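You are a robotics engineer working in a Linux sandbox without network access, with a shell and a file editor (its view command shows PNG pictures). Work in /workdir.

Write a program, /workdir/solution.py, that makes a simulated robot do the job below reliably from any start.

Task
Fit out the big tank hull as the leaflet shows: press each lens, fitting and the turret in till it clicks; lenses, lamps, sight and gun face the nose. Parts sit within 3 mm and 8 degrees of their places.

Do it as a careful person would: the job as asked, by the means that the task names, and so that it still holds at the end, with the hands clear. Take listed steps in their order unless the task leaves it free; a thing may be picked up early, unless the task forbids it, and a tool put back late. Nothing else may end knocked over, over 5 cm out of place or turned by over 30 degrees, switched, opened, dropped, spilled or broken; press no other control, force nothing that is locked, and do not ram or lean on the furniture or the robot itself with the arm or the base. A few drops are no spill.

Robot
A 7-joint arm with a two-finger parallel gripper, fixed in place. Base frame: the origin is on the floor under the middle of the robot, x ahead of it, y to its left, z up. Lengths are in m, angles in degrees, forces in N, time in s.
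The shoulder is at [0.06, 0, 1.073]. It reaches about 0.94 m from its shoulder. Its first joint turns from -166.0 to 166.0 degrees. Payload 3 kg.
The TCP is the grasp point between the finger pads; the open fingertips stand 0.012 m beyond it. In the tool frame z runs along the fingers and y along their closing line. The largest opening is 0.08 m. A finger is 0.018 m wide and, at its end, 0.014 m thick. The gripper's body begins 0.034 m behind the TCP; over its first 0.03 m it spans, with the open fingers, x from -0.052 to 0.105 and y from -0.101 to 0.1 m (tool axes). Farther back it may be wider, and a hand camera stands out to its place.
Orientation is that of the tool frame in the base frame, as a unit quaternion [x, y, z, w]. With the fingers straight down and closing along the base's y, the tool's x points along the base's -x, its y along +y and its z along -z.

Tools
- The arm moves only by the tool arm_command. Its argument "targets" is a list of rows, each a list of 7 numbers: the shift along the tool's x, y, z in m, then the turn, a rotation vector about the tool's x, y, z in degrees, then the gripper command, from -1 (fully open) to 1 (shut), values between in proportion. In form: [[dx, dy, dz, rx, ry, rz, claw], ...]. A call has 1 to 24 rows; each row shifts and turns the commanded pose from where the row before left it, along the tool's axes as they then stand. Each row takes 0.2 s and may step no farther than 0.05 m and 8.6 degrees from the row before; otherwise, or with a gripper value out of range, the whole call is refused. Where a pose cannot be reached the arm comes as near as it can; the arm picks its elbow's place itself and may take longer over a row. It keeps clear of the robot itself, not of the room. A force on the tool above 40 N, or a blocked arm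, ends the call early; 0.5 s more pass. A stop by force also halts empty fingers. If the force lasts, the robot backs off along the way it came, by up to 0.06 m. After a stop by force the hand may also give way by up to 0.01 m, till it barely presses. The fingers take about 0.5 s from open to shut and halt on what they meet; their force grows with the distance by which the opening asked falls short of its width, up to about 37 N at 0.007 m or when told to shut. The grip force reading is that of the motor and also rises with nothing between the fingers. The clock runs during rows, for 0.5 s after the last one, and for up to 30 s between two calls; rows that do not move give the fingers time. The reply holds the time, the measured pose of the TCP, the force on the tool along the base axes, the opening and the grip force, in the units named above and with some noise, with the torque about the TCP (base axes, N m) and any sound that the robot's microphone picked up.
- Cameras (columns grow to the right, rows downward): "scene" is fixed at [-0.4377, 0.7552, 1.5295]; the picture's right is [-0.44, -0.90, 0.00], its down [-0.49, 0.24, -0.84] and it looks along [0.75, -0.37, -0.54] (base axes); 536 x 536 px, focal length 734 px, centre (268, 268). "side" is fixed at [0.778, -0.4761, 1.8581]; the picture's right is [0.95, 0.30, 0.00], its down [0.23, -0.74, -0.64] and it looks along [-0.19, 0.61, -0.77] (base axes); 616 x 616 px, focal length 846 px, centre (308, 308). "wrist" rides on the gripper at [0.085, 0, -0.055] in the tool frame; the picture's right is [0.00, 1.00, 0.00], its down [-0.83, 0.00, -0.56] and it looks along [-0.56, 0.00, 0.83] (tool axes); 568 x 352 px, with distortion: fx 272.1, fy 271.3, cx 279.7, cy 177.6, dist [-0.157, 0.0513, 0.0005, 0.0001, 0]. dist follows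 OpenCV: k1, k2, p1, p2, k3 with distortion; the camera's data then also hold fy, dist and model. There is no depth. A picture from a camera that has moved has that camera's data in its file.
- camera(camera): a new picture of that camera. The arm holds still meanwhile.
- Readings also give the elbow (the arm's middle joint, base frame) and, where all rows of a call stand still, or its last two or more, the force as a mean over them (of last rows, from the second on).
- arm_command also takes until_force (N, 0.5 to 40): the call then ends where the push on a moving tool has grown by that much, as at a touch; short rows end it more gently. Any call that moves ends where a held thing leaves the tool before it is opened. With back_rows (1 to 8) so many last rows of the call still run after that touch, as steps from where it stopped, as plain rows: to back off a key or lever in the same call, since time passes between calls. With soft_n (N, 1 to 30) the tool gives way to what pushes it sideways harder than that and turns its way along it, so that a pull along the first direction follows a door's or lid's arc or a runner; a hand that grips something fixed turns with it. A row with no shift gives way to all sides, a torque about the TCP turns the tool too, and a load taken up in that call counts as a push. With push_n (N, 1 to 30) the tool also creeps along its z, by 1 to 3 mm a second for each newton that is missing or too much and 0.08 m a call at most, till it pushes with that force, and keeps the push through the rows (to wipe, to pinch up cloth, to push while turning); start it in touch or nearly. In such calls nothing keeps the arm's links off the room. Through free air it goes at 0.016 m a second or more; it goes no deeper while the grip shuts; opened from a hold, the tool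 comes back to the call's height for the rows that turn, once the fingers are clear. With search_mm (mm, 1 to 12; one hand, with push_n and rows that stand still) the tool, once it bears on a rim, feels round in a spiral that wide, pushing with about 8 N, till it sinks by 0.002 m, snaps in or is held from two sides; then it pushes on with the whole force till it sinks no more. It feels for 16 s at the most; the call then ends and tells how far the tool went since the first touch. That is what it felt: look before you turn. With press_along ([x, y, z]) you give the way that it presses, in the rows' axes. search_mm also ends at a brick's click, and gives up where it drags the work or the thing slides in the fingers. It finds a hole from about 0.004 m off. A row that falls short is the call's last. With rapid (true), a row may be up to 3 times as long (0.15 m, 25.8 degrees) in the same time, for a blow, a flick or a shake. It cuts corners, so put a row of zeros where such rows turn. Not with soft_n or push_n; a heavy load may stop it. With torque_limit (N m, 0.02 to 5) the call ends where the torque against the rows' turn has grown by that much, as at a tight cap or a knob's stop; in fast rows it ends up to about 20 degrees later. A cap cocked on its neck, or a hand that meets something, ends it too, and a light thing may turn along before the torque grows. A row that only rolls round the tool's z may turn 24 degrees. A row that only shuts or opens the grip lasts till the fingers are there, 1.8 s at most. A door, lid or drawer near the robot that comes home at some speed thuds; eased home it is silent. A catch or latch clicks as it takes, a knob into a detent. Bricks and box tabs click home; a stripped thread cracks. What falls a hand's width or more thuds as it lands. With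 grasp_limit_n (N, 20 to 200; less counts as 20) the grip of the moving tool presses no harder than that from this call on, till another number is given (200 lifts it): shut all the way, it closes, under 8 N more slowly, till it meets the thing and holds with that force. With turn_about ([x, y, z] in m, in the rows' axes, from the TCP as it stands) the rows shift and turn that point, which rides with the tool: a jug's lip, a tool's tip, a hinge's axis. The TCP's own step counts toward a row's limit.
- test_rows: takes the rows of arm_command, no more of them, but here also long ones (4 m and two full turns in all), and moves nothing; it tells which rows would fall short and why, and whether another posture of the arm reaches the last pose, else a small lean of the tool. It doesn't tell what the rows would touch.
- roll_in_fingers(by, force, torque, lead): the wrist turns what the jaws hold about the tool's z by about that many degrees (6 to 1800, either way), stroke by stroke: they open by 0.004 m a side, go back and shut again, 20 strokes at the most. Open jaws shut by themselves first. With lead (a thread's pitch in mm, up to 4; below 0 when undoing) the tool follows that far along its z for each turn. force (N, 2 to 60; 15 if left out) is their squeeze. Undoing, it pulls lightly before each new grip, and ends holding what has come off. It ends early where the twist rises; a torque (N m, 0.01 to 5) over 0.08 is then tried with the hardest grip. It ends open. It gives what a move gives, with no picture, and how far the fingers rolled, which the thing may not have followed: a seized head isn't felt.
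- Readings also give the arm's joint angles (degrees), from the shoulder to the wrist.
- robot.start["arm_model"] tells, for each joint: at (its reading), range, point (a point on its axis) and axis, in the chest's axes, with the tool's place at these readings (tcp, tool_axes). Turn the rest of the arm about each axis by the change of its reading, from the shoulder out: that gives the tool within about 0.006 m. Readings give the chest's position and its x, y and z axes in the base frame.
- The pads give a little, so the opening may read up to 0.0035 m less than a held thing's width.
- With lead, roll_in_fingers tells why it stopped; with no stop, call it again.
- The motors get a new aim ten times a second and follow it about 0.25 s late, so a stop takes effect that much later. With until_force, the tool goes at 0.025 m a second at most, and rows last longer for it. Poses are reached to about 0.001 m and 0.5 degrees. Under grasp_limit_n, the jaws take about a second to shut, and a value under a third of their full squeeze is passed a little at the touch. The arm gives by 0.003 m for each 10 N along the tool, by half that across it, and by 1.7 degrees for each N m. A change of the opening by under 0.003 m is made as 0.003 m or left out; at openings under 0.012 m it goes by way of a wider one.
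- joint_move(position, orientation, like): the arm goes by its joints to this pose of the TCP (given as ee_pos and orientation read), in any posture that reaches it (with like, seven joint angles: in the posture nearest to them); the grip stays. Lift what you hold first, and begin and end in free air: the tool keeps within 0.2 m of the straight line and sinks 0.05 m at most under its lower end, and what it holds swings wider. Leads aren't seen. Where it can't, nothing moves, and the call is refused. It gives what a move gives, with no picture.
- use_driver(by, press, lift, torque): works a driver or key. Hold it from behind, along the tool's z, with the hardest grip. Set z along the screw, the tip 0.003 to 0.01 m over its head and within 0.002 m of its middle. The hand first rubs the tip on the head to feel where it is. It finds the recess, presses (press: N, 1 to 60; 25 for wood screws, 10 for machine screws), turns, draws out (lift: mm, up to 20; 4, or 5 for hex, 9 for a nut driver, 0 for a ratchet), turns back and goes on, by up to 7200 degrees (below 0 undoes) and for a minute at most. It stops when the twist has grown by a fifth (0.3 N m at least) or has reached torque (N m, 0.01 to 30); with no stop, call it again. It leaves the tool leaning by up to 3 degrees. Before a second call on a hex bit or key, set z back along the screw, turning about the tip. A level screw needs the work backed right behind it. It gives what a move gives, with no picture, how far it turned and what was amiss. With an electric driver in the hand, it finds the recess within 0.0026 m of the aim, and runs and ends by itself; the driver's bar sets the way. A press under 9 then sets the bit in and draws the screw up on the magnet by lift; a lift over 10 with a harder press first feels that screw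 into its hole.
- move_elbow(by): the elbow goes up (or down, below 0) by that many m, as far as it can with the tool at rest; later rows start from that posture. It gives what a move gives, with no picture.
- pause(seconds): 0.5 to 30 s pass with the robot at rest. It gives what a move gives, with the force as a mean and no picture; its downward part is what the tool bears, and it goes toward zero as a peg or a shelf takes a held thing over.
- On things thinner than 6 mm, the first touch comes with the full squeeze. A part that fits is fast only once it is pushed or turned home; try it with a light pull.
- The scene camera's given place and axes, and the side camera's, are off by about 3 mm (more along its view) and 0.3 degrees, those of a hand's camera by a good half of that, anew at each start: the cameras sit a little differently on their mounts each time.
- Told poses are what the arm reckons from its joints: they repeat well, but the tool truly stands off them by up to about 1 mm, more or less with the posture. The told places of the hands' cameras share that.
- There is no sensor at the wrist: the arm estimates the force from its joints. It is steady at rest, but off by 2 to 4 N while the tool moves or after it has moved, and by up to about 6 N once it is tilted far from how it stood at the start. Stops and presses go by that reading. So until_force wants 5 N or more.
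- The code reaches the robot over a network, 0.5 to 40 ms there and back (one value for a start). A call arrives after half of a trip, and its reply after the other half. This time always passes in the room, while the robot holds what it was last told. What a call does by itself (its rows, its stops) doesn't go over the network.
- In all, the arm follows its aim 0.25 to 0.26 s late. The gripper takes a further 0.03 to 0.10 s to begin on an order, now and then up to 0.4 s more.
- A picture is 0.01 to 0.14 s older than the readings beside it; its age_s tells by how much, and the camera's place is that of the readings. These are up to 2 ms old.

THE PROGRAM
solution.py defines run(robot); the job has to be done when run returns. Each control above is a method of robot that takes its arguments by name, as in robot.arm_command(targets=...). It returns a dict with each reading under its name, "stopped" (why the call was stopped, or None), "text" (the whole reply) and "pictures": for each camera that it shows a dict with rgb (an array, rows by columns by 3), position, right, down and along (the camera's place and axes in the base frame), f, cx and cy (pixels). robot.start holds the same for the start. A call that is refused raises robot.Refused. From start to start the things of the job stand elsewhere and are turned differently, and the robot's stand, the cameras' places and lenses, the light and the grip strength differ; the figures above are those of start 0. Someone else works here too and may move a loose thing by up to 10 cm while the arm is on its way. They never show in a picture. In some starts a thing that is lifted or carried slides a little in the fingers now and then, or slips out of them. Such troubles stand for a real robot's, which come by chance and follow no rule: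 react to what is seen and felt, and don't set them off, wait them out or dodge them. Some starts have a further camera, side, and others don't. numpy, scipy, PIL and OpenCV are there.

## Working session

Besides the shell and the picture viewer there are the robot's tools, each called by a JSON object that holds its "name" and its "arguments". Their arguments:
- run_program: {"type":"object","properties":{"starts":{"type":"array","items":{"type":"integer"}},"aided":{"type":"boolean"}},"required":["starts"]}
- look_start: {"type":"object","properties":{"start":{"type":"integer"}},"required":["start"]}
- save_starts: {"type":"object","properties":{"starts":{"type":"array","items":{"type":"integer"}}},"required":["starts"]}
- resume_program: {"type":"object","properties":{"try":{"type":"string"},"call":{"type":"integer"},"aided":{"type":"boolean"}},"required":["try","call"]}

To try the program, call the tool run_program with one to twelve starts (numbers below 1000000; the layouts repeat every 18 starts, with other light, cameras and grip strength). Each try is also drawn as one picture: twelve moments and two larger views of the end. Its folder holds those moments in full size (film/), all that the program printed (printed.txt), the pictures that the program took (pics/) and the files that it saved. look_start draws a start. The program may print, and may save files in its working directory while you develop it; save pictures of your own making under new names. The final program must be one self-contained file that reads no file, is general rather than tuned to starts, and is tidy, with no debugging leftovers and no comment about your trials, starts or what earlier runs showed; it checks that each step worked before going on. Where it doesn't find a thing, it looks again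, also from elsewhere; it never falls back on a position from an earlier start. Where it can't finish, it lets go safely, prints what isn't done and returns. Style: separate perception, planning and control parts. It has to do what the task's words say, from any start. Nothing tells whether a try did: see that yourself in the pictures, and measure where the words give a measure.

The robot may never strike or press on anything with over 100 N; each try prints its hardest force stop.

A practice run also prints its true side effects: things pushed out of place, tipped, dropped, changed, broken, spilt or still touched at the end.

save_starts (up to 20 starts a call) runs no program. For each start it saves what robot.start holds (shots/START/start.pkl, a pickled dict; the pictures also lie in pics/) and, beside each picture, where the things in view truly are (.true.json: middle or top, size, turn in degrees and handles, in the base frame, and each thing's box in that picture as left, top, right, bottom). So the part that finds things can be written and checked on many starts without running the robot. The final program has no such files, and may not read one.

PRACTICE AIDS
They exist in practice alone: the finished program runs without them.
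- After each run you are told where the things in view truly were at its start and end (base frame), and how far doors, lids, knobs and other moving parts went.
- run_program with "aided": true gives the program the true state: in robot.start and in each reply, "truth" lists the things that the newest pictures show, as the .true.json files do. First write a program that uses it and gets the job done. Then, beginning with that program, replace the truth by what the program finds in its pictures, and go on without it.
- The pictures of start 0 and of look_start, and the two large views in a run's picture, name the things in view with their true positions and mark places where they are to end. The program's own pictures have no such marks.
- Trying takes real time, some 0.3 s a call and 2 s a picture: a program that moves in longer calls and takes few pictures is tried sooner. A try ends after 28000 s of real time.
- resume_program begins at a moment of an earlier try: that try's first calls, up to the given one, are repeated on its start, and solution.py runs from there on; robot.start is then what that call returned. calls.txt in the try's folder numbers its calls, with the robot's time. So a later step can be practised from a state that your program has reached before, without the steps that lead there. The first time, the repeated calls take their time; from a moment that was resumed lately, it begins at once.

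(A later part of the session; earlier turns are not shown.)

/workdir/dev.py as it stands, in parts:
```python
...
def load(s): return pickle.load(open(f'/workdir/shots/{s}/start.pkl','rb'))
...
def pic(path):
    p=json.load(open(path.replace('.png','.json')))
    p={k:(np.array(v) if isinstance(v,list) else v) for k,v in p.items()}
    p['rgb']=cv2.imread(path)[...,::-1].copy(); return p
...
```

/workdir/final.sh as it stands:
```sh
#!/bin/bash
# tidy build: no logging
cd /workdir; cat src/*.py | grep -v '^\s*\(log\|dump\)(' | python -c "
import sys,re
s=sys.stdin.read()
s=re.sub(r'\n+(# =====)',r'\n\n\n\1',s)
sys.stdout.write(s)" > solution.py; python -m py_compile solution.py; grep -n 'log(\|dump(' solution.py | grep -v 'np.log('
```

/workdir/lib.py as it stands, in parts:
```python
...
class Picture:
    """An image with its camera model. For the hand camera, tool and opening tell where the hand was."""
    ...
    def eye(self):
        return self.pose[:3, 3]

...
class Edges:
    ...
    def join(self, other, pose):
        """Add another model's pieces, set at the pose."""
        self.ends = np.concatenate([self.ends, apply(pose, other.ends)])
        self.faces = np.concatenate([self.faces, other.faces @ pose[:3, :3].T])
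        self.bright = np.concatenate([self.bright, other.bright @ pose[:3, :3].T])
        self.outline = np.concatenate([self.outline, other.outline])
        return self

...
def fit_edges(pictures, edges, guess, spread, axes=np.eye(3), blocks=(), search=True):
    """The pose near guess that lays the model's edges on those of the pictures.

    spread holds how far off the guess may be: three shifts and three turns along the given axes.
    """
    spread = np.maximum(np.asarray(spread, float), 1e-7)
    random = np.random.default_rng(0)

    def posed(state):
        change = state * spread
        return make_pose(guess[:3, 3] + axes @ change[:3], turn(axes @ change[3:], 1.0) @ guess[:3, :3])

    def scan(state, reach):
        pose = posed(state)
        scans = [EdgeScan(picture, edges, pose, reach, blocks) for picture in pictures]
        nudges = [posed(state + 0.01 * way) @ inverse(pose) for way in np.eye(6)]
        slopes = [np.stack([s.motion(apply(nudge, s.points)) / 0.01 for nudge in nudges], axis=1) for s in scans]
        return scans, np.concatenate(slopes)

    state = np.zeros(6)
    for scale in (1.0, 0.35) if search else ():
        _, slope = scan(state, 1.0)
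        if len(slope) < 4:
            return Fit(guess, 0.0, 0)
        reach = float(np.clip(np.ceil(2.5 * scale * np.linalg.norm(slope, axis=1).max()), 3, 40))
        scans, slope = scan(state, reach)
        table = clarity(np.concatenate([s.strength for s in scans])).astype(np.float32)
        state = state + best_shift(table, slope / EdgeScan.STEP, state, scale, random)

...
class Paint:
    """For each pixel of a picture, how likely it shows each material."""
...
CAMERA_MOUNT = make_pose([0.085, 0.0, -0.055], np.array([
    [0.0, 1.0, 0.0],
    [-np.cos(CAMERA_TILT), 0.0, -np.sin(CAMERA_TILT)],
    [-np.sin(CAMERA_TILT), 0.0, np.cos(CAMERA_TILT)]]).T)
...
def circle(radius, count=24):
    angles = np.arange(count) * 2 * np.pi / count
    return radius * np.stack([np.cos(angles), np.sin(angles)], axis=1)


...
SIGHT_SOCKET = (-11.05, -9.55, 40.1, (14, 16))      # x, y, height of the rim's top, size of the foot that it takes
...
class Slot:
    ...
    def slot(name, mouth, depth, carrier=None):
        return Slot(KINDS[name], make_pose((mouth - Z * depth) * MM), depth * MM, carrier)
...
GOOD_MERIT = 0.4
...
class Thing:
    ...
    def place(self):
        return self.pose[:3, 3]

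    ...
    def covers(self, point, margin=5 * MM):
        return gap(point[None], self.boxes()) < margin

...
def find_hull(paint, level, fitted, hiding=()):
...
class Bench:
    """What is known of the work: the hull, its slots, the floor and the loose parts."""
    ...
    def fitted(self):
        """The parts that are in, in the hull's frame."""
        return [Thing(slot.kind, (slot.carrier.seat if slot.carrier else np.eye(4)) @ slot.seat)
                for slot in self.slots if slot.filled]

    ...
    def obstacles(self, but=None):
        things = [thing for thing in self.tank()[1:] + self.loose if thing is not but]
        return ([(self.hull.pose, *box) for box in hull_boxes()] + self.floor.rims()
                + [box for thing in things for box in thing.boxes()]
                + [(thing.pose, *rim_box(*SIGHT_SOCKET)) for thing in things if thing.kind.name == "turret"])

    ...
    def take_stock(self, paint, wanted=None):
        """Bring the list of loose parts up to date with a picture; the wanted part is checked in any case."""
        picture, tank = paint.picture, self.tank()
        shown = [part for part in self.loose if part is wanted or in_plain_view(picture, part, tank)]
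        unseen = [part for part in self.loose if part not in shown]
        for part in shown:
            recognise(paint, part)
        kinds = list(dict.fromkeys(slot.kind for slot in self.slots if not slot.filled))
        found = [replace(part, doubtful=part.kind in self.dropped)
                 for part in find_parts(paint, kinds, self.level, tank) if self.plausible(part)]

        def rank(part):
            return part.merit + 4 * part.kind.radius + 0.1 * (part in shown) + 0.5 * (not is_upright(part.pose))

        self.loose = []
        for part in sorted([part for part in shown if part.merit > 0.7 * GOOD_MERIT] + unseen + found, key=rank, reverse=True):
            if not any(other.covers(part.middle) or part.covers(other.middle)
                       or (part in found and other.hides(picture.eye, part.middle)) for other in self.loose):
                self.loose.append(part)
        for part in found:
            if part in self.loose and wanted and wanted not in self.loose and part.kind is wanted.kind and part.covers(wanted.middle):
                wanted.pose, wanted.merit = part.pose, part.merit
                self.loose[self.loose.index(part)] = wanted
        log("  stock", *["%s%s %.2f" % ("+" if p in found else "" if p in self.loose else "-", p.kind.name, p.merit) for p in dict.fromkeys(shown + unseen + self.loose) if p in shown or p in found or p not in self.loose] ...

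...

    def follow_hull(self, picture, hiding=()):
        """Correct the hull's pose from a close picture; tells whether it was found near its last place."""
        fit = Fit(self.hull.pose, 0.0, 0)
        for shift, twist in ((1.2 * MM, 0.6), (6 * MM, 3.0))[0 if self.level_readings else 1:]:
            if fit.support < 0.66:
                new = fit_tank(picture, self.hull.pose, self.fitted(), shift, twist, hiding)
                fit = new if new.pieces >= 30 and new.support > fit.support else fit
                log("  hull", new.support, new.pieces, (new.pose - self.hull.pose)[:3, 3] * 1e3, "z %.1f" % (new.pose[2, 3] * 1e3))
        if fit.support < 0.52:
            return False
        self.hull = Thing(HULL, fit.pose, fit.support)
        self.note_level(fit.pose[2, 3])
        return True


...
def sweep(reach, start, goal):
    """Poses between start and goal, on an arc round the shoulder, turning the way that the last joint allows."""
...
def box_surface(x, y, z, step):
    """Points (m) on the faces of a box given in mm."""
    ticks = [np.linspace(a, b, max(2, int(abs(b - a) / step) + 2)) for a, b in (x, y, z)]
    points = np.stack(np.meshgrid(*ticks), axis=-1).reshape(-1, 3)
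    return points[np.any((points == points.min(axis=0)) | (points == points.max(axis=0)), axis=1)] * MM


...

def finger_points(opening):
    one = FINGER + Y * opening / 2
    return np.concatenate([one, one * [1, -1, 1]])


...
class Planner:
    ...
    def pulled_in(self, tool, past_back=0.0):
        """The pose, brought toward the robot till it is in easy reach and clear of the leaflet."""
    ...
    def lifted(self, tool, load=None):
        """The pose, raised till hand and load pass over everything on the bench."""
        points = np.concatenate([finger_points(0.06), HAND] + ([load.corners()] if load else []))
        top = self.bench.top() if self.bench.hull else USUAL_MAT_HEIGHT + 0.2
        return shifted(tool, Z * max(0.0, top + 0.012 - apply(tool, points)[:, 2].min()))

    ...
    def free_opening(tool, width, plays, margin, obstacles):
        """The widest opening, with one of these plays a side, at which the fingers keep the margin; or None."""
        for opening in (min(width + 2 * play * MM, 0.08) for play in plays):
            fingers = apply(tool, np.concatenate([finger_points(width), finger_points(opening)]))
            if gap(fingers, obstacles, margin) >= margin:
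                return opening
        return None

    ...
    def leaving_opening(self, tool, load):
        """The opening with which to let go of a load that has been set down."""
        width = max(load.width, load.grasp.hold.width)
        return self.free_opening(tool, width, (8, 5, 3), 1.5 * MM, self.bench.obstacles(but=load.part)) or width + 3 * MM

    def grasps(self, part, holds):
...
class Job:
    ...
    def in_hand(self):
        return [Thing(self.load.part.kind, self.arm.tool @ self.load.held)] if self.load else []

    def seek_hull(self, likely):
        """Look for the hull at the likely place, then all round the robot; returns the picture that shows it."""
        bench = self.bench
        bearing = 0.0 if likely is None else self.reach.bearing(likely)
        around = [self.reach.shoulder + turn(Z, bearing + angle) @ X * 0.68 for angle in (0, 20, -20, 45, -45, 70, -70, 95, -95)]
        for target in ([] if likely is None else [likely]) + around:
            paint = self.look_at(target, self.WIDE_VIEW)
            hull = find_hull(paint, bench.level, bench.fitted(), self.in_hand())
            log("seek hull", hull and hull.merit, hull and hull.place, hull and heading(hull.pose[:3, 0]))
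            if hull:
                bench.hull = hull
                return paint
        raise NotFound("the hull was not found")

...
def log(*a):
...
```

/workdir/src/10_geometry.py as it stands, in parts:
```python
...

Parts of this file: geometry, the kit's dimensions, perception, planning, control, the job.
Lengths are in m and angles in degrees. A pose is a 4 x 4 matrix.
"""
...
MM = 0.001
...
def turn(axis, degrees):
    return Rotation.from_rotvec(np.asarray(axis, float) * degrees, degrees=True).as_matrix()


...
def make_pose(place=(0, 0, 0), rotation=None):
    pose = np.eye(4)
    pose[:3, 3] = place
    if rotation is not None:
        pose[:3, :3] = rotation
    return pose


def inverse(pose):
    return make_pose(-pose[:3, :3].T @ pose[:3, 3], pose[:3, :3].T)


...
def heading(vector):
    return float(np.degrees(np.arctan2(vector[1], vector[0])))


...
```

```bash
cd /workdir && python summ.py 024; grep -h "hidden" runs/024_*/log.txt | awk '{print $2}' | sort -n | tail -5; grep -B6 -A10 "held thing" runs/024_start115/log.txt | cut -c1-160 | head -40
```

```text
start112 z741.1 | loc inhand [0.248, -5.0, 0.489] | loc SETBACK the locker has slid in the fingers | tur staging | cup T F17 (0.5 0.6 -1.7)
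start113 z741.1 | tur staging
start114 z741.8 | gri F F31 (0.6 -0.1 1.2) | gri THUMB grille True [0.026 -0.264 -0.031] | cup T F16 (-0.2 -1.8 -0.8)
start115 z741.1 | dru hull 0.584 197 [0.871 -1.486 -0.396] z 741.5 | dru hull 0.569 197 [0.8 -1.6 -0.3] z 741.6 | tur staging | tur ! stopped in row 7: the held thing left the tool; the commanded pose i | tur SETBACK a move was stopped: stopped in row 7: the held thing left the  | tur LOST at [871.6 188.8 789.0] | I tur T 0.692 z1.000 | cup T F18 (0.1 -1.8 -0.6)
start116 z741.7
start117 z742.5 | gri SETBACK the grille was not where it had been | gri SETBACK the grille was not where it had been | gri staging | I gri T 0.847 z1.000 | dru hull 0.569 197 [0.204 0.072 -0.197] z 742.2 | dru hull 0.574 197 [0.217 0.084 -0.202] z 742.2 | tur staging
start118 z741.2 | len staging | lam staging | tur staging | tur hull 0.567 208 [-0.281 -0.115 0.528] z 741.6 | tur hull 0.577 208 [-0.274 -0.119 0.560] z 741.6 | cup hull 0.632 494 [-0.732 -0.483 -0.326] z 741.3 | cup hull 0.636 494 [-0.750 -0.464 -0.305] z 741.3 | sig staging | sig hull 0.602 492 [0.928 0.711 0.306] z 741.6 | sig hull 0.593 492 [0.936 0.723 0.309] z 741.6
start119 z741.4 | dru SETBACK the drum was not where it had been | dru SETBACK the drum was not where it had been | tur staging
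start120 z741.2
start121 z740.6
start122 z741.4 | tur hull 0.677 186 [-2.6 -2.3 -0.2] z 741.7 | cup T F15 (-0.4 -0.2 -1.7)
start123 z740.4
0
0
0
0
0
turret [928.4 195.3 745.5] (14, 0.0064, 26)
  staging turret [808.4 175.3 745.2] [-0.000 -0.000 1.000] [-0.000 -0.000 1.000]
  hidden 0
  stock turret 0.64
  close look 0.64 0.972 0.211 [927.5 195.7 745.6] -45.7 [-1.3 61.0 14.0 68.8 8.3 31.1 -47.2]
  gripped 5.2 [-0.372 0.198 0.148] [0.129 0.070 0.193] [0.100 1.100 0.000]
  ! stopped in row 7: the held thing left the tool; the commanded pose is now the measured one None 
SETBACK a move was stopped: stopped in row 7: the held thing left the tool; the commanded pose is now the measured one
LOST at [871.6 188.8 789.0]
  stock
  identify turret 0.69:0 0.26:0 0.24:0 0.21:0 0.20:0
INSPECT turret True 0.692 [773.5 155.2 764.1] [-0.000 -0.000 1.000]
turret [769.7 152.0 745.8] (1, 0.0543, 0)
  hidden 0
  stock sight 0.65 turret 0.83
  close look 0.835 0.427 0.0323 [769.9 152.4 745.6] -50 [11.6 48.0 0.6 81.4 -0.5 50.9 -27.3]
  gripped 54.2 [-0.498 -0.262 0.213] [0.430 0.157 -0.299] [1.000 1.500 0.200]
  inhand 0.748 0 0.748
```

View /workdir/runs/024_start115/film.png

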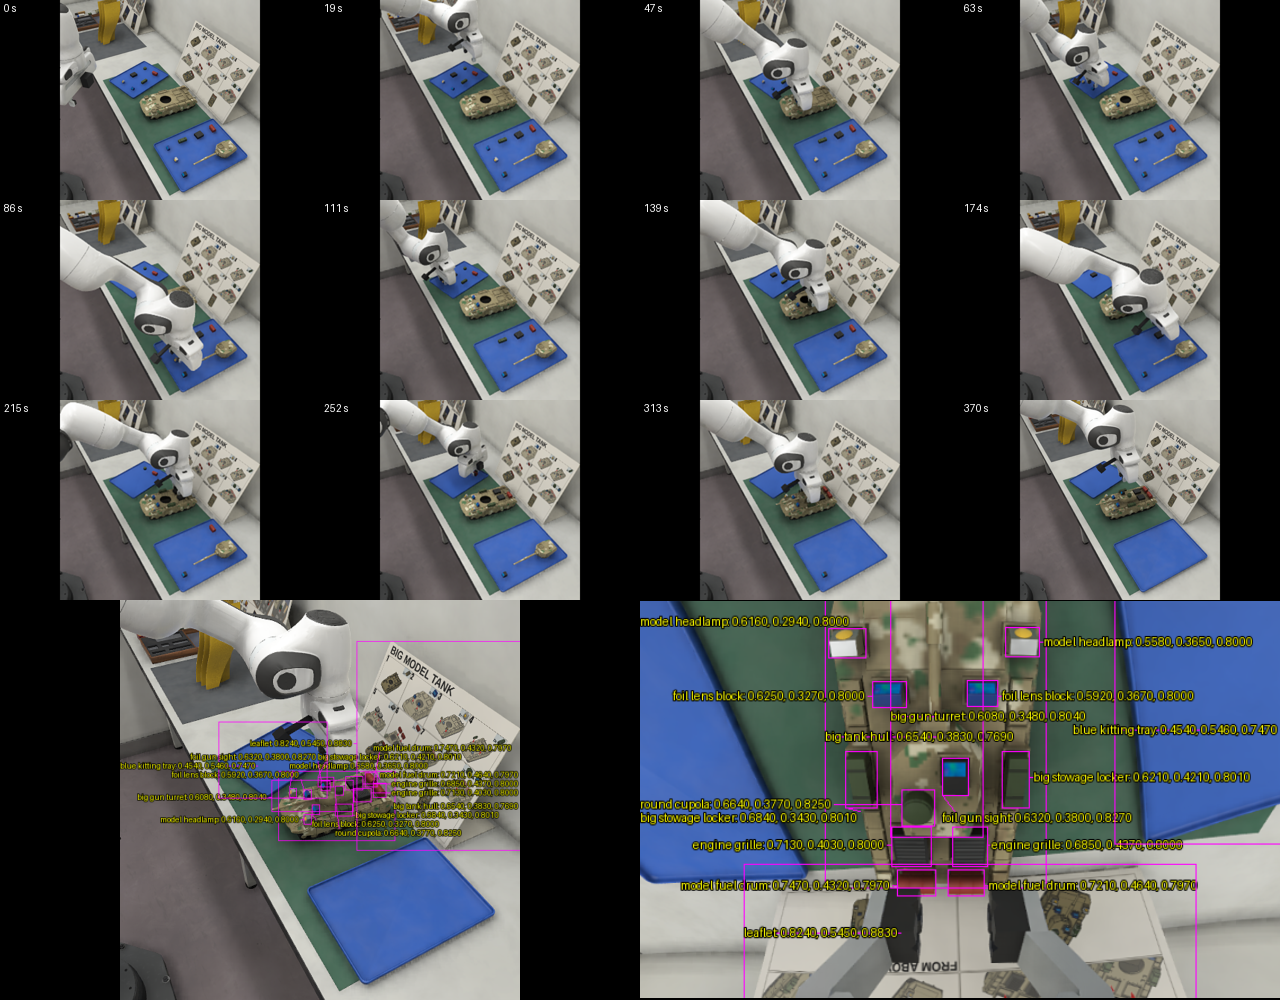

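```bash
cd /workdir && for s in 117 119; do grep -v "^    p\|  hull\|eased\|hidden" runs/024_start$s/log.txt | grep -B3 -A9 "was not where" | cut -c1-190 | head -30; echo; done; grep -B12 -A3 "pressed False" runs/024_start114/log.txt | cut -c1-140
```

```text
grille [8.3 656.3 745.7] (1, 0.0262, 0)
  stock -grille 0.00 cupola 0.65 +grille 0.89
  close look 1.98e-05 0.968 0.31 [9.0 656.9 745.7] -3.28 [76.7 41.4 19.5 100.6 -19.5 41.6 20.1]
SETBACK the grille was not where it had been
grille [-5.5 604.7 746.1] (1, 0.0262, 0)
  stock -grille 0.00 cupola 0.53 +grille 0.89
  close look 0.00277 2.57 0.511 [-5.9 602.1 746.1] -1.28 [75.5 34.7 20.8 113.3 -20.5 35.4 20.7]
SETBACK the grille was not where it had been
grille [-16.9 564.5 746.1] (104, 0.041, 14)
  staging grille [3.1 584.5 746.2] [-0.000 -0.000 1.000] [-0.000 -0.000 1.000]
  stock grille 0.82 cupola 0.64
  close look 0.824 0.599 0.417 [-17.3 564.8 745.9] 179 [74.2 36.0 28.3 111.2 -35.2 51.8 -23.2]
  gripped 39.1 [0.368 -0.583 0.124] [0.274 -0.352 -0.268] [-0.900 0.700 0.100]
  ! stopped in row 18: the force on the tool changed by as much as was asked; the commanded pose now lies on the row's line, as far along as the tool got None 
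  set down [-0.068 0.045 -0.563] [-0.293 0.049 -0.025] [-0.6 0.2 1.7]
  stock drum 0.79 cupola 0.47 grille 0.88
  identify grille 0.85:0 0.83:180 0.82:180 0.81:180 0.53:180

drum [611.5 534.7 745.3] (10, 0.0169, 5)
  stock -drum 0.03 cupola 0.63 +drum 0.89
  close look 0.0285 3.77 2.2 [609.4 531.5 745.3] 135 [36.2 55.4 10.9 73.3 -11.5 47.6 -87.6]
SETBACK the drum was not where it had been
drum [586.8 530.0 745.4] (9, 0.0169, 5)
  stock -drum 0.00 +drum 0.83
  close look 0.000271 2.38 0.851 [586.0 532.2 745.4] 136 [38.5 59.4 10.8 63.4 -10.6 62.8 -85.5]
SETBACK the drum was not where it had been
drum [535.3 520.2 745.3] (9, 0.0169, 5)
  stock drum 0.87 cupola 0.73
  close look 0.875 0.407 0.123 [535.7 520.1 745.5] 135 [38.4 50.4 11.9 80.5 -10.9 55.4 -81.6]
  gripped 16 [0.038 0.321 -0.143] [-0.131 -0.081 -0.133] [-0.9 1.2 1.7]
  inhand 0.524 0 0.524
  lined up 0.611 0.099 [43.1 61.0 -18.2 60.4 20.2 56.0 68.1]
  ! None snap 
  pressed True [0.011 -0.234 -0.165]
turret [925.7 229.3 745.7] (19, 0.0064, 31)

    p [-0.0 0.1 -6.4] [0.2 -0.5 -2.9] [-1.2 1.0 6.6] 25.2
    p [-0.2 0.2 -8.0] [0.1 -0.5 -3.0] [-1.1 0.6 8.9] 25.2
    p [-0.3 0.2 -9.6] [0.2 -0.5 -3.0] [-2.3 0.7 11.2] 25.2
    p [-0.5 0.3 -11.2] [0.2 -0.5 -3.1] [-4.4 1.6 14.9] 25.2
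    p [-0.9 0.5 -12.8] [0.2 -0.4 -3.3] [-6.1 2.0 18.3] 25.2
    p [-1.5 0.7 -14.4] [0.1 0.0 -3.3] [-4.3 1.1 19.5] 25.2
    p [-2.0 0.8 -16.0] [0.1 0.1 -3.6] [-5.5 1.4 21.2] 25.2
    p [-2.5 0.9 -17.6] [0.2 -0.1 -4.0] [-2.4 0.4 21.6] 25.2
    p [-2.8 1.0 -19.2] [0.3 0.2 -4.6] [-3.1 2.6 25.8] 25.2
    p [-3.1 1.2 -20.8] [0.3 0.2 -4.6] [-1.3 1.5 27.7] 25.2
    p [-3.2 1.4 -22.4] [0.3 0.2 -4.6] [-2.8 1.8 31.1] 25.2
    eased [0.3 0.2 -4.3] [-2.4 2.7 3.7]
  pressed False [0.642 -0.095 1.171]
  hull 0.705 322 [0.423 1.368 -0.007] z 742.3
    p [0.0 0.0 -1.6] [0.1 0.2 -2.2] [-1.8 -0.3 0.7] 0
    p [0.0 0.0 -3.2] [0.1 0.3 -3.4] [-0.700 -0.600 -0.400] 0
```

```bash
cd /workdir && ./final.sh; python - <<'EOF'
import ast,re,collections
s=open('solution.py').read();t=ast.parse(s)
names=collections.Counter(re.findall(r'[A-Za-z_][A-Za-z_0-9]*',s))
for n in ast.walk(t):
    if isinstance(n,(ast.FunctionDef,ast.ClassDef)) and names[n.name]<2: print('unused def',n.name)
    if isinstance(n,ast.Name) and isinstance(n.ctx,ast.Store) and names[n.id]<2: print('unused var',n.id,n.lineno)
    if isinstance(n,ast.Attribute) and isinstance(n.ctx,ast.Store) and names[n.attr]<2: print('unused attr',n.attr,n.lineno)
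    if isinstance(n,ast.FunctionDef):
        loads={x.id for x in ast.walk(n) if isinstance(x,ast.Name) and isinstance(x.ctx,ast.Load)}
        st={x.id for x in ast.walk(n) if isinstance(x,ast.Name) and isinstance(x.ctx,ast.Store)}|{a.arg for a in n.args.args}
        u=st-loads-{'_','self'}
        if u: print('unused local',n.name,u)
print([ (i+1,len(l)) for i,l in enumerate(s.split('\n')) if len(l)>120])
EOF
grep -n "^# ====" solution.py; grep -n "search=\|axes=" solution.py; grep -n "#" solution.py | grep -iv "^[0-9]*:# ====" | wc -l
```

```text
331:# For each material: log(red/green), log(blue/green) and log(lightness) against the fingers' grey, then their spreads.
unused def __post_init__
[(580, 123), (596, 125), (642, 125), (648, 130), (674, 121), (714, 122), (1086, 127), (1091, 134), (1264, 127), (1266, 125), (1267, 126), (1429, 127), (1451, 127), (1485, 121), (1509, 130), (1715, 131), (1781, 129)]
18:# ======================================================================== geometry
81:# ======================================================================== perception: pictures and edge models
329:# ======================================================================== perception: colours and painted models
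442:# ======================================================================== the hand and the kit (figures in mm)
717:# ======================================================================== perception: finding things
1195:# ======================================================================== planning
1622:# ======================================================================== control
1732:# ======================================================================== the job
269:def fit_edges(pictures, edges, guess, spread, axes=np.eye(3), blocks=(), search=True):
44
```

```bash
cd /workdir && for n in 580 596 642 648 674 714 1086 1091 1264 1266 1267 1429 1451 1485 1509 1715 1781; do sed -n ${n}p solution.py; done; python - <<'EOF'
import re
s=open('/workdir/solution.py').read()
for l in s.split('\n'):
    if '#' in l and not l.startswith('# ====='): print(l[l.index('#'):][:110])
EOF
```

```text
    outline = circle(4.1, 12) if face == "yellow" else np.array([(-1, -1), (1, -1), (1, 1), (-1, 1)]) * [half_x - 0.8, 3.7]
    return Kind("drum", edges, [np.array(corners) * MM], (0, 180), "red", "other shade", ((X, 82), (Y, 90)), details=details)
    return Kind("turret", edges, [np.concatenate([roof, skirt, foot]), gun], (0,), "tan", "white olive mat dark shade other",
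    sloped_block_kind("lamp", 7.0, 6.05, 15.2, "white yellow", "tray navy mat olive tan dark shade other", (6.4, -1.8), "yellow"),
    return Kind("hull", edges, [corners], (0,), "tan", "white olive dark shade other red foil navy", mark=("dark", hole))
    return slots + [turret, slot("cupola", CUPOLA_PEG + 7 * Z, 7.0, turret), slot("sight", SIGHT_SOCKET[:3], 3.7, turret)]
        for part in sorted([part for part in shown if part.merit > 0.7 * GOOD_MERIT] + unseen + found, key=rank, reverse=True):
            if part in self.loose and wanted and wanted not in self.loose and part.kind is wanted.kind and part.covers(wanted.middle):
HAND = np.concatenate([box_surface((-19, 19), (-100, 100), (-35, -34), 7), box_surface((-26, 26), (-101, 101), (-56, -55), 12),
                       box_surface((-52, -28), (-20, 20), (-90, -45), 12), box_surface((72, 105), (-17, 17), (-90, -50), 12),
                       box_surface((80, 96), (-17, 17), (-46, -45), 8), box_surface((-50, 50), (-50, 50), (-300, -100), 100)])
        return [up] + [self.pulled_in(self.lifted(pose, load), allowed) for pose in sweep(self.reach, up, over)] + [over, goal]
        spots = [hull.place + a * across + b * floor.outward for a in np.arange(-0.36, 0.37, 0.18) for b in (-0.12, 0.0, 0.12)]
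        return self.free_opening(tool, width, (8, 5, 3), 1.5 * MM, self.bench.obstacles(but=load.part)) or width + 3 * MM
        for cost, grasp, turned in sorted((option for option in options if np.isfinite(option[0])), key=lambda option: option[0]):
        while (past_click or not self.snapped) and np.linalg.norm(load) < self.PRESS_LIMIT and start[2] - self.tool[2, 3] < travel:
        around = [self.reach.shoulder + turn(Z, bearing + angle) @ X * 0.68 for angle in (0, 20, -20, 45, -45, 70, -70, 95, -95)]
# share of the model's visible pieces that lie on an edge of the picture
# For each material: log(red/green), log(blue/green) and log(lightness) against the fingers' grey, then their 
# corners of its convex pieces, the main one first
# turns about z that leave it the same
# materials that give it away
# materials that it may also show, by shade or mirroring
# the turns (axis, angle) that bring it into the other poses in which it may lie
# a material and the corners of its patch, counter-clockwise
# where fingertips can press on it
# fine lines that tell its top from its foot
# x, y, height of the rim's top, size of the foot that it takes
# For each pair of the hull's sockets: x, y, height of the rim's top, size of the foot that it takes.
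# the turret's slot, or None for the hull itself
# a part stands in it
# and has clicked home
# how often it was pressed after letting go
# a first guess; the fit of the hull tells the true height
# over the mat
# small parts are told apart up to this distance from the hand camera
# it may have fallen over, so it wants a look from several sides
# poses that the fingers have shown to be wrong
# what was taken for a part, but is none
# kinds of which a part has slipped out of the fingers
# the level line along which the fingers close
# the tool's z passes through this point
# height of the fingertips
# the part is round between the fingers, so the hand leans toward either finger
# the part can be pressed home in this hold
# by how much the width may differ, as the part gives way to the fingers
# the tool's pose in the part's frame
# that of the fingers before they shut
# which of its like poses the part takes at the goal
# the opening for letting go
# with the pose from which it was taken
# its pose in the tool frame
# how it looked when freshly gripped
# sideways step for each newton of side force while pressing
# heights of the hand camera over the mat
# for each kind of part
# after so many slides in a row, a part is tried in its slot as it is
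# for kinds of which a part has gone missing, where it was
# the places at which the hand has gone for a part
# ---- looking
# ---- handling
```

```bash
cd /workdir && cp -r src src_024 && python - <<'EOF'
def sub(path, old, new):
    s=open(path).read(); assert s.count(old)==1,(path,old,s.count(old)); open(path,'w').write(s.replace(old,new))
F='src/40_find.py';P='src/50_plan.py';J='src/70_job.py';A='src/60_arm.py';G='src/10_geometry.py';K='src/30_kit.py';E='src/20_edges.py'
sub(G,"Parts of this file: geometry, the kit's dimensions, perception, planning, control, the job.\n",
"""The hand camera finds the hull and the parts by fitting models of their colours and edges. Each part is
gripped, lined up over its socket by sight and pressed in till it clicks, in the order of the leaflet.

Parts of this file: geometry, perception, planning, control, the job.
""")
sub(K,"======== the hand and the kit (figures in mm)","======== perception: models of the hand and the kit (in mm)")
sub(E,"def fit_edges(pictures, edges, guess, spread, axes=np.eye(3), blocks=(), search=True):","def fit_edges(pictures, edges, guess, spread, blocks=()):")
sub(E,"three shifts and three turns along the given axes.","three shifts and three turns.")
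sub(E,"guess[:3, 3] + axes @ change[:3], turn(axes @ change[3:], 1.0)","guess[:3, 3] + change[:3], turn(change[3:], 1.0)")
sub(E,"for scale in (1.0, 0.35) if search else ():","for scale in (1.0, 0.35):")
sub(K,"""    outline = circle(4.1, 12) if face == "yellow" else np.array([(-1, -1), (1, -1), (1, 1), (-1, 1)]) * [half_x - 0.8, 3.7]
""","""    window = np.array([(-1, -1), (1, -1), (1, 1), (-1, 1)]) * [half_x - 0.8, 3.7]
    outline = circle(4.1, 12) if face == "yellow" else window
""")
sub(K,""""other shade", ((X, 82), (Y, 90)), details=details)""",""""other shade",
                falls=((X, 82), (Y, 90)), details=details)""")
sub(K,"""(0,), "tan", "white olive mat dark shade other",
                crown=""","""(0,), "tan",
                "white olive mat dark shade other", crown=""")
sub(K,""""tray navy mat olive tan dark shade other", (6.4, -1.8), "yellow"),""",""""tray navy mat olive tan dark shade other",
                      (6.4, -1.8), "yellow"),""")
sub(K,""""white olive dark shade other red foil navy", mark=("dark", hole))""",""""white olive dark shade other red foil navy",
                mark=("dark", hole))""")
sub(K,"""7.0, turret), slot("sight", SIGHT_SOCKET[:3], 3.7, turret)]""","""7.0, turret),
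                    slot("sight", SIGHT_SOCKET[:3], 3.7, turret)]""")
sub(F,"""        self.loose = []
        for part in sorted([part for part in shown if part.merit > 0.7 * GOOD_MERIT] + unseen + found, key=rank, reverse=True):
""","""        self.loose, still_there = [], [part for part in shown if part.merit > 0.7 * GOOD_MERIT]
        for part in sorted(still_there + unseen + found, key=rank, reverse=True):
""")
sub(F,"""        for part in found:
            if part in self.loose and wanted and wanted not in self.loose and part.kind is wanted.kind and part.covers(wanted.middle):
                wanted.pose, wanted.merit = part.pose, part.merit
                self.loose[self.loose.index(part)] = wanted
""","""        for part in found if wanted and wanted not in self.loose else ():
            if part in self.loose and part.kind is wanted.kind and part.covers(wanted.middle):
                wanted.pose, wanted.merit = part.pose, part.merit
                self.loose[self.loose.index(part)] = wanted
                break
""")
s=open(P).read();a=s.index("HAND = np.concatenate(");b=s.index("def finger_points")
s=s[:a]+"""HAND = np.concatenate([box_surface(*box) for box in (
    ((-19, 19), (-100, 100), (-35, -34), 7), ((-26, 26), (-101, 101), (-56, -55), 12),
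    ((-32, 32), (-101, 101), (-100, -80), 30), ((-52, -28), (-20, 20), (-90, -45), 12),
    ((72, 105), (-17, 17), (-90, -50), 12), ((80, 96), (-17, 17), (-46, -45), 8),
    ((-50, 50), (-50, 50), (-300, -100), 100))])


"""+s[b:]
open(P,'w').write(s)
sub(P,"""        return [up] + [self.pulled_in(self.lifted(pose, load), allowed) for pose in sweep(self.reach, up, over)] + [over, goal]
""","""        across = [self.pulled_in(self.lifted(pose, load), allowed) for pose in sweep(self.reach, up, over)]
        return [up, *across, over, goal]
""")
sub(P,"""b * floor.outward for a in np.arange(-0.36, 0.37, 0.18)""","""b * floor.outward
                 for a in np.arange(-0.36, 0.37, 0.18)""")
sub(P,"""        width = max(load.width, load.grasp.hold.width)
        return self.free_opening(tool, width, (8, 5, 3), 1.5 * MM, self.bench.obstacles(but=load.part)) or width + 3 * MM
""","""        width, obstacles = max(load.width, load.grasp.hold.width), self.bench.obstacles(but=load.part)
        return self.free_opening(tool, width, (8, 5, 3), 1.5 * MM, obstacles) or width + 3 * MM
""")
sub(P,"""        for cost, grasp, turned in sorted((option for option in options if np.isfinite(option[0])), key=lambda option: option[0]):
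""","""        options = [option for option in options if np.isfinite(option[0])]
        for cost, grasp, turned in sorted(options, key=lambda option: option[0]):
""")
sub(A,"""        while (past_click or not self.snapped) and np.linalg.norm(load) < self.PRESS_LIMIT and start[2] - self.tool[2, 3] < travel:
""","""        while ((past_click or not self.snapped) and np.linalg.norm(load) < self.PRESS_LIMIT
               and start[2] - self.tool[2, 3] < travel):
""")
sub(J,"""@ X * 0.68 for angle in""","""@ X * 0.68
                  for angle in""")
# the mat's height is searched for till it has been measured
sub(J,"""            hull = find_hull(paint, bench.level, bench.fitted(), self.in_hand())
            log("seek hull", hull and hull.merit, hull and hull.place, hull and heading(hull.pose[:3, 0]))
            if hull:
                bench.hull = hull
                return paint
""","""            if bench.spot_hull(paint, self.in_hand()):
                log("seek hull", bench.hull.merit, bench.hull.place, heading(bench.hull.pose[:3, 0]))
                return paint
""")
sub(F,"""    def follow_hull(self, picture, hiding=()):
""","""    def spot_hull(self, paint, hiding=()):
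        \"\"\"Find the hull anywhere in the picture, at any likely height while that of the mat is unknown.\"\"\"
        for offset in (0,) if self.level_readings else (0, 10, -10, 20, -20, 30, -30, 40, -40):
            hull = find_hull(paint, self.level + offset * MM, self.fitted(), hiding)
            if hull:
                self.hull = hull
                self.level = self.level if self.level_readings else float(hull.place[2])
                return True
        return False

    def follow_hull(self, picture, hiding=()):
""")
EOF
./final.sh; awk 'length>120' solution.py; ./build.sh; cat > t10.py <<'EOF'
import sys,time,glob,json
import lib
from lib import *
import dev
lib.log=lambda *a:None
for run in sys.argv[1:]:
    f=sorted(glob.glob('runs/%s/pics/*wrist.png'%run))
    for path in f[:2]:
        d=dev.pic(path)
        P=Picture(d);tool=P.pose@inverse(CAMERA_MOUNT)
        if abs(P.eye[2]-1.0515)>0.01: continue
        out=[]
        for dz in (0,.004,.015,-.025,.036):
            up=make_pose([0,0,dz]);t=time.time()
            b=Bench();ok=b.spot_hull(Paint(Picture(d,up@P.pose,up@tool,0.08)))
            out.append('%s %.1f m%.2f %.0fs'%(ok,(b.level-dz)*1e3,b.hull.merit if ok else 0,time.time()-t))
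        print(run,' | '.join(out));break
EOF
OMP_NUM_THREADS=1 python -u t10.py 024_start112 024_start114 024_start117 024_start120 024_start123
```

```text
334:# For each material: log(red/green), log(blue/green) and log(lightness) against the fingers' grey, then their spreads.
# ======================================================================== perception: models of the hand and the kit (in mm)
024_start112 True 743.3 m0.94 1s | True 743.2 m0.93 1s | True 743.2 m0.94 1s | True 743.4 m0.94 1s | True 743.2 m0.94 3s
024_start114 True 745.7 m0.70 1s | True 745.6 m0.70 1s | True 745.6 m0.70 1s | True 746.2 m0.69 2s | True 745.5 m0.70 3s
024_start117 True 743.4 m0.77 1s | True 743.3 m0.77 1s | True 743.3 m0.77 1s | True 743.8 m0.77 1s | True 743.3 m0.77 3s
024_start120 True 746.1 m0.90 1s | True 746.1 m0.90 1s | True 746.1 m0.90 1s | True 746.3 m0.90 2s | True 746.1 m0.90 3s
024_start123 True 740.1 m0.88 0s | True 740.0 m0.89 0s | True 739.7 m0.89 0s | True 740.6 m0.88 1s | True 739.9 m0.88 2s
```

```bash
cd /workdir && sed -i 's/^# ======================================================================== /# ================================================== /' src/*.py && sed -i "s|^# For each material: log(red/green), log(blue/green) and log(lightness) against the fingers' grey, then their spreads.|# For each material: the logarithms of red/green, blue/green and lightness against the fingers' grey, then their spreads.|" src/25_colours.py && sed -i "s|^# For each material: the logarithms of red/green, blue/green and lightness against the fingers' grey, then their spreads.|# For each material: logarithms of red/green, blue/green and lightness against the fingers' grey, then their spreads.|" src/25_colours.py && ./final.sh; awk 'length>120' solution.py; ./build.sh h_slip.py
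```

```text
(no output)
```

{"name": "run_program", "arguments": {"starts": [102,103,105,107,124,125]}}

```text
start 102: the program ran to its end; ended at 1677 s after 1122 calls; force stops 2, the hardest at 40 N; side effects: none; picture: runs/025_start102/film.png
truly, at the start (base frame, m): big tank hull middle [0.612, 0.403, 0.769], turned -61.0 degrees; foil lens block middle [0.399, 0.435, 0.752], turned -33.0 degrees; foil lens block middle [0.65, 0.179, 0.752], turned -53.0 degrees; model headlamp middle [0.339, 0.48, 0.753], turned -45.0 degrees; model headlamp middle [0.691, 0.135, 0.753], turned -37.0 degrees; big stowage locker middle [0.447, 0.499, 0.752], turned -34.0 degrees; big stowage locker middle [0.697, 0.231, 0.752], turned -51.0 degrees; engine grille middle [0.379, 0.55, 0.752], turned -42.0 degrees; engine grille middle [0.757, 0.277, 0.752], turned -43.0 degrees; model fuel drum middle [0.494, 0.57, 0.756], turned -31.0 degrees; model fuel drum middle [0.808, 0.322, 0.756], turned -52.0 degrees; big gun turret middle [0.825, 0.186, 0.767], turned -47.0 degrees; foil gun sight middle [0.734, 0.086, 0.753], turned -52.0 degrees; round cupola middle [0.43, 0.618, 0.751], turned -37.0 degrees
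truly, at the end (base frame, m): big tank hull middle [0.611, 0.403, 0.769], turned -61.0 degrees; foil lens block middle [0.547, 0.397, 0.8], turned -60.0 degrees; foil lens block middle [0.573, 0.352, 0.8], turned -60.0 degrees; model headlamp middle [0.513, 0.401, 0.8], turned -60.0 degrees; model headlamp middle [0.558, 0.32, 0.8], turned -61.0 degrees; big stowage locker middle [0.584, 0.446, 0.801], turned -60.0 degrees; big stowage locker middle [0.634, 0.358, 0.801], turned -60.0 degrees; engine grille middle [0.65, 0.45, 0.8], turned -61.0 degrees; engine grille middle [0.672, 0.412, 0.8], turned -61.0 degrees; model fuel drum middle [0.69, 0.472, 0.797], turned 120.0 degrees; model fuel drum middle [0.711, 0.435, 0.797], turned -61.0 degrees; big gun turret middle [0.561, 0.374, 0.804], turned -60.0 degrees; foil gun sight middle [0.588, 0.403, 0.827], turned -61.0 degrees; round cupola middle [0.688, 0.444, 0.795], turned -65.0 degrees; leaflet middle [0.796, 0.554, 0.883], turned -45.0 degrees; blue kitting tray middle [0.771, 0.204, 0.747], turned -47.0 degrees
Not fitted: cupola

start 103: the program ran to its end; ended at 1400 s after 747 calls; force stops 0; side effects: none; picture: runs/025_start103/film.png
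truly, at the start (base frame, m): big tank hull middle [0.636, 0.348, 0.769], turned 124.0 degrees; foil lens block middle [0.406, 0.448, 0.752], turned -57.0 degrees; foil lens block middle [0.698, 0.172, 0.752], turned -66.0 degrees; model headlamp middle [0.37, 0.513, 0.753], turned -69.0 degrees; model headlamp middle [0.728, 0.12, 0.753], turned -50.0 degrees; big stowage locker middle [0.476, 0.487, 0.752], turned -58.0 degrees; big stowage locker middle [0.756, 0.211, 0.752], turned -64.0 degrees; engine grille middle [0.435, 0.561, 0.752], turned -66.0 degrees; engine grille middle [0.825, 0.242, 0.752], turned -56.0 degrees; model fuel drum middle [0.548, 0.533, 0.756], turned -55.0 degrees; model fuel drum middle [0.884, 0.275, 0.756], turned -65.0 degrees; big gun turret middle [0.87, 0.139, 0.767], turned -60.0 degrees; foil gun sight middle [0.758, 0.062, 0.753], turned -65.0 degrees; round cupola middle [0.509, 0.603, 0.751], turned -61.0 degrees
truly, at the end (base frame, m): big tank hull middle [0.635, 0.348, 0.769], turned 124.0 degrees; foil lens block middle [0.669, 0.402, 0.8], turned 125.0 degrees; foil lens block middle [0.697, 0.275, 0.746], turned 150.0 degrees; model headlamp middle [0.681, 0.434, 0.8], turned 124.0 degrees; model headlamp middle [0.732, 0.358, 0.8], turned 124.0 degrees; big stowage locker middle [0.609, 0.391, 0.801], turned -56.0 degrees; big stowage locker middle [0.665, 0.308, 0.801], turned -56.0 degrees; engine grille middle [0.575, 0.334, 0.8], turned 124.0 degrees; engine grille middle [0.6, 0.297, 0.8], turned -55.0 degrees; model fuel drum middle [0.538, 0.308, 0.797], turned -56.0 degrees; model fuel drum middle [0.562, 0.273, 0.797], turned 123.0 degrees; big gun turret middle [0.683, 0.381, 0.804], turned 124.0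 degrees; foil gun sight middle [0.658, 0.35, 0.827], turned 124.0 degrees; round cupola middle [0.626, 0.355, 0.825], turned -74.0 degrees; blue kitting tray middle [0.821, 0.168, 0.747], turned -60.0 degrees; leaflet middle [0.826, 0.543, 0.883], turned -45.0 degrees
Not fitted: lens

start 105: the program ran to its end; ended at 601 s after 483 calls; force stops 0; side effects: none; picture: runs/025_start105/film.png
truly, at the start (base frame, m): big tank hull middle [0.616, 0.327, 0.769], turned 136.0 degrees; foil lens block middle [0.457, 0.421, 0.752], turned -20.0 degrees; foil lens block middle [0.665, 0.169, 0.752], turned -47.0 degrees; model headlamp middle [0.388, 0.451, 0.753], turned -32.0 degrees; model headlamp middle [0.711, 0.13, 0.753], turned -31.0 degrees; big stowage locker middle [0.489, 0.494, 0.752], turned -21.0 degrees; big stowage locker middle [0.707, 0.226, 0.752], turned -45.0 degrees; engine grille middle [0.412, 0.528, 0.752], turned -29.0 degrees; engine grille middle [0.762, 0.277, 0.752], turned -37.0 degrees; model fuel drum middle [0.519, 0.574, 0.756], turned -18.0 degrees; model fuel drum middle [0.808, 0.328, 0.756], turned -46.0 degrees; big gun turret middle [0.838, 0.195, 0.767], turned -41.0 degrees; foil gun sight middle [0.758, 0.086, 0.753], turned -46.0 degrees; round cupola middle [0.446, 0.606, 0.751], turned -24.0 degrees; blue kitting tray middle [0.45, 0.517, 0.747], turned -24.0 degrees
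truly, at the end (base frame, m): big tank hull middle [0.616, 0.327, 0.769], turned 135.0 degrees; foil lens block middle [0.638, 0.387, 0.8], turned 134.0 degrees; foil lens block middle [0.675, 0.35, 0.8], turned 135.0 degrees; model headlamp middle [0.644, 0.421, 0.8], turned 136.0 degrees; model headlamp middle [0.709, 0.356, 0.8], turned 136.0 degrees; big stowage locker middle [0.582, 0.364, 0.801], turned -45.0 degrees; big stowage locker middle [0.653, 0.293, 0.801], turned -45.0 degrees; engine grille middle [0.56, 0.301, 0.8], turned -45.0 degrees; engine grille middle [0.591, 0.27, 0.8], turned -45.0 degrees; model fuel drum middle [0.529, 0.268, 0.797], turned -45.0 degrees; model fuel drum middle [0.559, 0.239, 0.797], turned 136.0 degrees; big gun turret middle [0.656, 0.369, 0.804], turned 136.0 degrees; foil gun sight middle [0.638, 0.333, 0.827], turned 136.0 degrees; round cupola middle [0.605, 0.331, 0.825], turned -18.0 degrees; blue kitting tray middle [0.783, 0.207, 0.747], turned -41.0 degrees; leaflet middle [0.809, 0.57, 0.883], turned -45.0 degrees
All parts have clicked home.

start 107: the program ran to its end; ended at 772 s after 589 calls; force stops 0; side effects: none; picture: runs/025_start107/film.png
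truly, at the start (base frame, m): big tank hull middle [0.623, 0.342, 0.769], turned -41.0 degrees; foil lens block middle [0.444, 0.389, 0.752], turned -45.0 degrees; foil lens block middle [0.68, 0.156, 0.752], turned -45.0 degrees; model headlamp middle [0.395, 0.446, 0.753], turned -57.0 degrees; model headlamp middle [0.726, 0.118, 0.753], turned -29.0 degrees; big stowage locker middle [0.504, 0.441, 0.752], turned -46.0 degrees; big stowage locker middle [0.72, 0.214, 0.752], turned -43.0 degrees; engine grille middle [0.449, 0.505, 0.752], turned -54.0 degrees; engine grille middle [0.774, 0.267, 0.752], turned -35.0 degrees; model fuel drum middle [0.565, 0.5, 0.756], turned -43.0 degrees; model fuel drum middle [0.818, 0.318, 0.756], turned -44.0 degrees; big gun turret middle [0.852, 0.186, 0.767], turned -39.0 degrees; foil gun sight middle [0.775, 0.075, 0.753], turned -44.0 degrees; round cupola middle [0.513, 0.561, 0.751], turned -49.0 degrees; blue kitting tray middle [0.479, 0.478, 0.747], turned -49.0 degrees
truly, at the end (base frame, m): big tank hull middle [0.623, 0.342, 0.769], turned -41.0 degrees; foil lens block middle [0.565, 0.315, 0.8], turned -41.0 degrees; foil lens block middle [0.604, 0.281, 0.8], turned -41.0 degrees; model headlamp middle [0.532, 0.307, 0.8], turned -41.0 degrees; model headlamp middle [0.601, 0.247, 0.8], turned -41.0 degrees; big stowage locker middle [0.584, 0.373, 0.801], turned -41.0 degrees; big stowage locker middle [0.66, 0.307, 0.801], turned -41.0 degrees; engine grille middle [0.645, 0.4, 0.8], turned -41.0 degrees; engine grille middle [0.678, 0.371, 0.8], turned -41.0 degrees; model fuel drum middle [0.675, 0.433, 0.797], turned 139.0 degrees; model fuel drum middle [0.707, 0.406, 0.797], turned -41.0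 degrees; big gun turret middle [0.585, 0.298, 0.804], turned -41.0 degrees; foil gun sight middle [0.602, 0.334, 0.827], turned -40.0 degrees; round cupola middle [0.634, 0.338, 0.825], turned 16.0 degrees; blue kitting tray middle [0.478, 0.478, 0.747], turned -49.0 degrees; blue kitting tray middle [0.797, 0.197, 0.747], turned -39.0 degrees
All parts have clicked home.

start 124: the program ran to its end; ended at 516 s after 453 calls; force stops 0; side effects: none; picture: runs/025_start124/film.png
truly, at the start (base frame, m): big tank hull middle [0.612, 0.26, 0.769], turned -46.0 degrees; foil lens block middle [0.455, 0.37, 0.752], turned -34.0 degrees; foil lens block middle [0.658, 0.0, 0.752], turned -47.0 degrees; model headlamp middle [0.396, 0.417, 0.753], turned -46.0 degrees; model headlamp middle [0.704, -0.039, 0.753], turned -31.0 degrees; big stowage locker middle [0.505, 0.433, 0.752], turned -35.0 degrees; big stowage locker middle [0.7, 0.056, 0.752], turned -45.0 degrees; engine grille middle [0.438, 0.486, 0.752], turned -43.0 degrees; engine grille middle [0.755, 0.108, 0.752], turned -37.0 degrees; model fuel drum middle [0.554, 0.503, 0.756], turned -32.0 degrees; model fuel drum middle [0.801, 0.158, 0.756], turned -46.0 degrees; big gun turret middle [0.831, 0.025, 0.767], turned -41.0 degrees; foil gun sight middle [0.751, -0.084, 0.753], turned -46.0 degrees; round cupola middle [0.491, 0.552, 0.751], turned -38.0 degrees; blue kitting tray middle [0.473, 0.465, 0.747], turned -38.0 degrees
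truly, at the end (base frame, m): big tank hull middle [0.61, 0.259, 0.769], turned -46.0 degrees; foil lens block middle [0.55, 0.237, 0.8], turned -46.0 degrees; foil lens block middle [0.586, 0.2, 0.8], turned -47.0 degrees; model headlamp middle [0.516, 0.233, 0.8], turned -46.0 degrees; model headlamp middle [0.58, 0.166, 0.8], turned -46.0 degrees; big stowage locker middle [0.574, 0.294, 0.801], turned -46.0 degrees; big stowage locker middle [0.643, 0.221, 0.801], turned -46.0 degrees; engine grille middle [0.637, 0.315, 0.8], turned 134.0 degrees; engine grille middle [0.667, 0.283, 0.8], turned -46.0 degrees; model fuel drum middle [0.67, 0.345, 0.797], turned -46.0 degrees; model fuel drum middle [0.699, 0.314, 0.797], turned -46.0 degrees; big gun turret middle [0.568, 0.219, 0.804], turned -47.0 degrees; foil gun sight middle [0.588, 0.253, 0.827], turned -46.0 degrees; round cupola middle [0.621, 0.254, 0.825], turned -42.0 degrees; blue kitting tray middle [0.473, 0.465, 0.747], turned -38.0 degrees; leaflet middle [0.902, 0.293, 0.883], turned -46.0 degrees
All parts have clicked home.

start 125: the program ran to its end; ended at 782 s after 604 calls; force stops 0; side effects: none; picture: runs/025_start125/film.png
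truly, at the start (base frame, m): big tank hull middle [0.623, 0.342, 0.769], turned -41.0 degrees; foil lens block middle [0.444, 0.389, 0.752], turned -45.0 degrees; foil lens block middle [0.68, 0.156, 0.752], turned -45.0 degrees; model headlamp middle [0.395, 0.446, 0.753], turned -57.0 degrees; model headlamp middle [0.726, 0.118, 0.753], turned -29.0 degrees; big stowage locker middle [0.504, 0.441, 0.752], turned -46.0 degrees; big stowage locker middle [0.72, 0.214, 0.752], turned -43.0 degrees; engine grille middle [0.449, 0.505, 0.752], turned -54.0 degrees; engine grille middle [0.774, 0.267, 0.752], turned -35.0 degrees; model fuel drum middle [0.565, 0.5, 0.756], turned -43.0 degrees; model fuel drum middle [0.818, 0.318, 0.756], turned -44.0 degrees; big gun turret middle [0.852, 0.186, 0.767], turned -39.0 degrees; foil gun sight middle [0.775, 0.075, 0.753], turned -44.0 degrees; round cupola middle [0.513, 0.561, 0.751], turned -49.0 degrees
truly, at the end (base frame, m): big tank hull middle [0.623, 0.34, 0.769], turned -41.0 degrees; foil lens block middle [0.565, 0.314, 0.8], turned -41.0 degrees; foil lens block middle [0.604, 0.279, 0.8], turned -42.0 degrees; model headlamp middle [0.531, 0.306, 0.8], turned -41.0 degrees; model headlamp middle [0.6, 0.245, 0.8], turned -42.0 degrees; big stowage locker middle [0.584, 0.372, 0.801], turned 139.0 degrees; big stowage locker middle [0.659, 0.305, 0.801], turned -42.0 degrees; engine grille middle [0.644, 0.398, 0.8], turned -41.0 degrees; engine grille middle [0.677, 0.369, 0.8], turned -42.0 degrees; model fuel drum middle [0.675, 0.431, 0.797], turned -42.0 degrees; model fuel drum middle [0.706, 0.403, 0.797], turned 139.0 degrees; big gun turret middle [0.584, 0.297, 0.804], turned -42.0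 degrees; foil gun sight middle [0.601, 0.333, 0.827], turned -41.0 degrees; round cupola middle [0.634, 0.336, 0.825], turned -49.0 degrees; blue kitting tray middle [0.479, 0.478, 0.747], turned -49.0 degrees; blue kitting tray middle [0.797, 0.197, 0.747], turned -39.0 degrees
All parts have clicked home.
```

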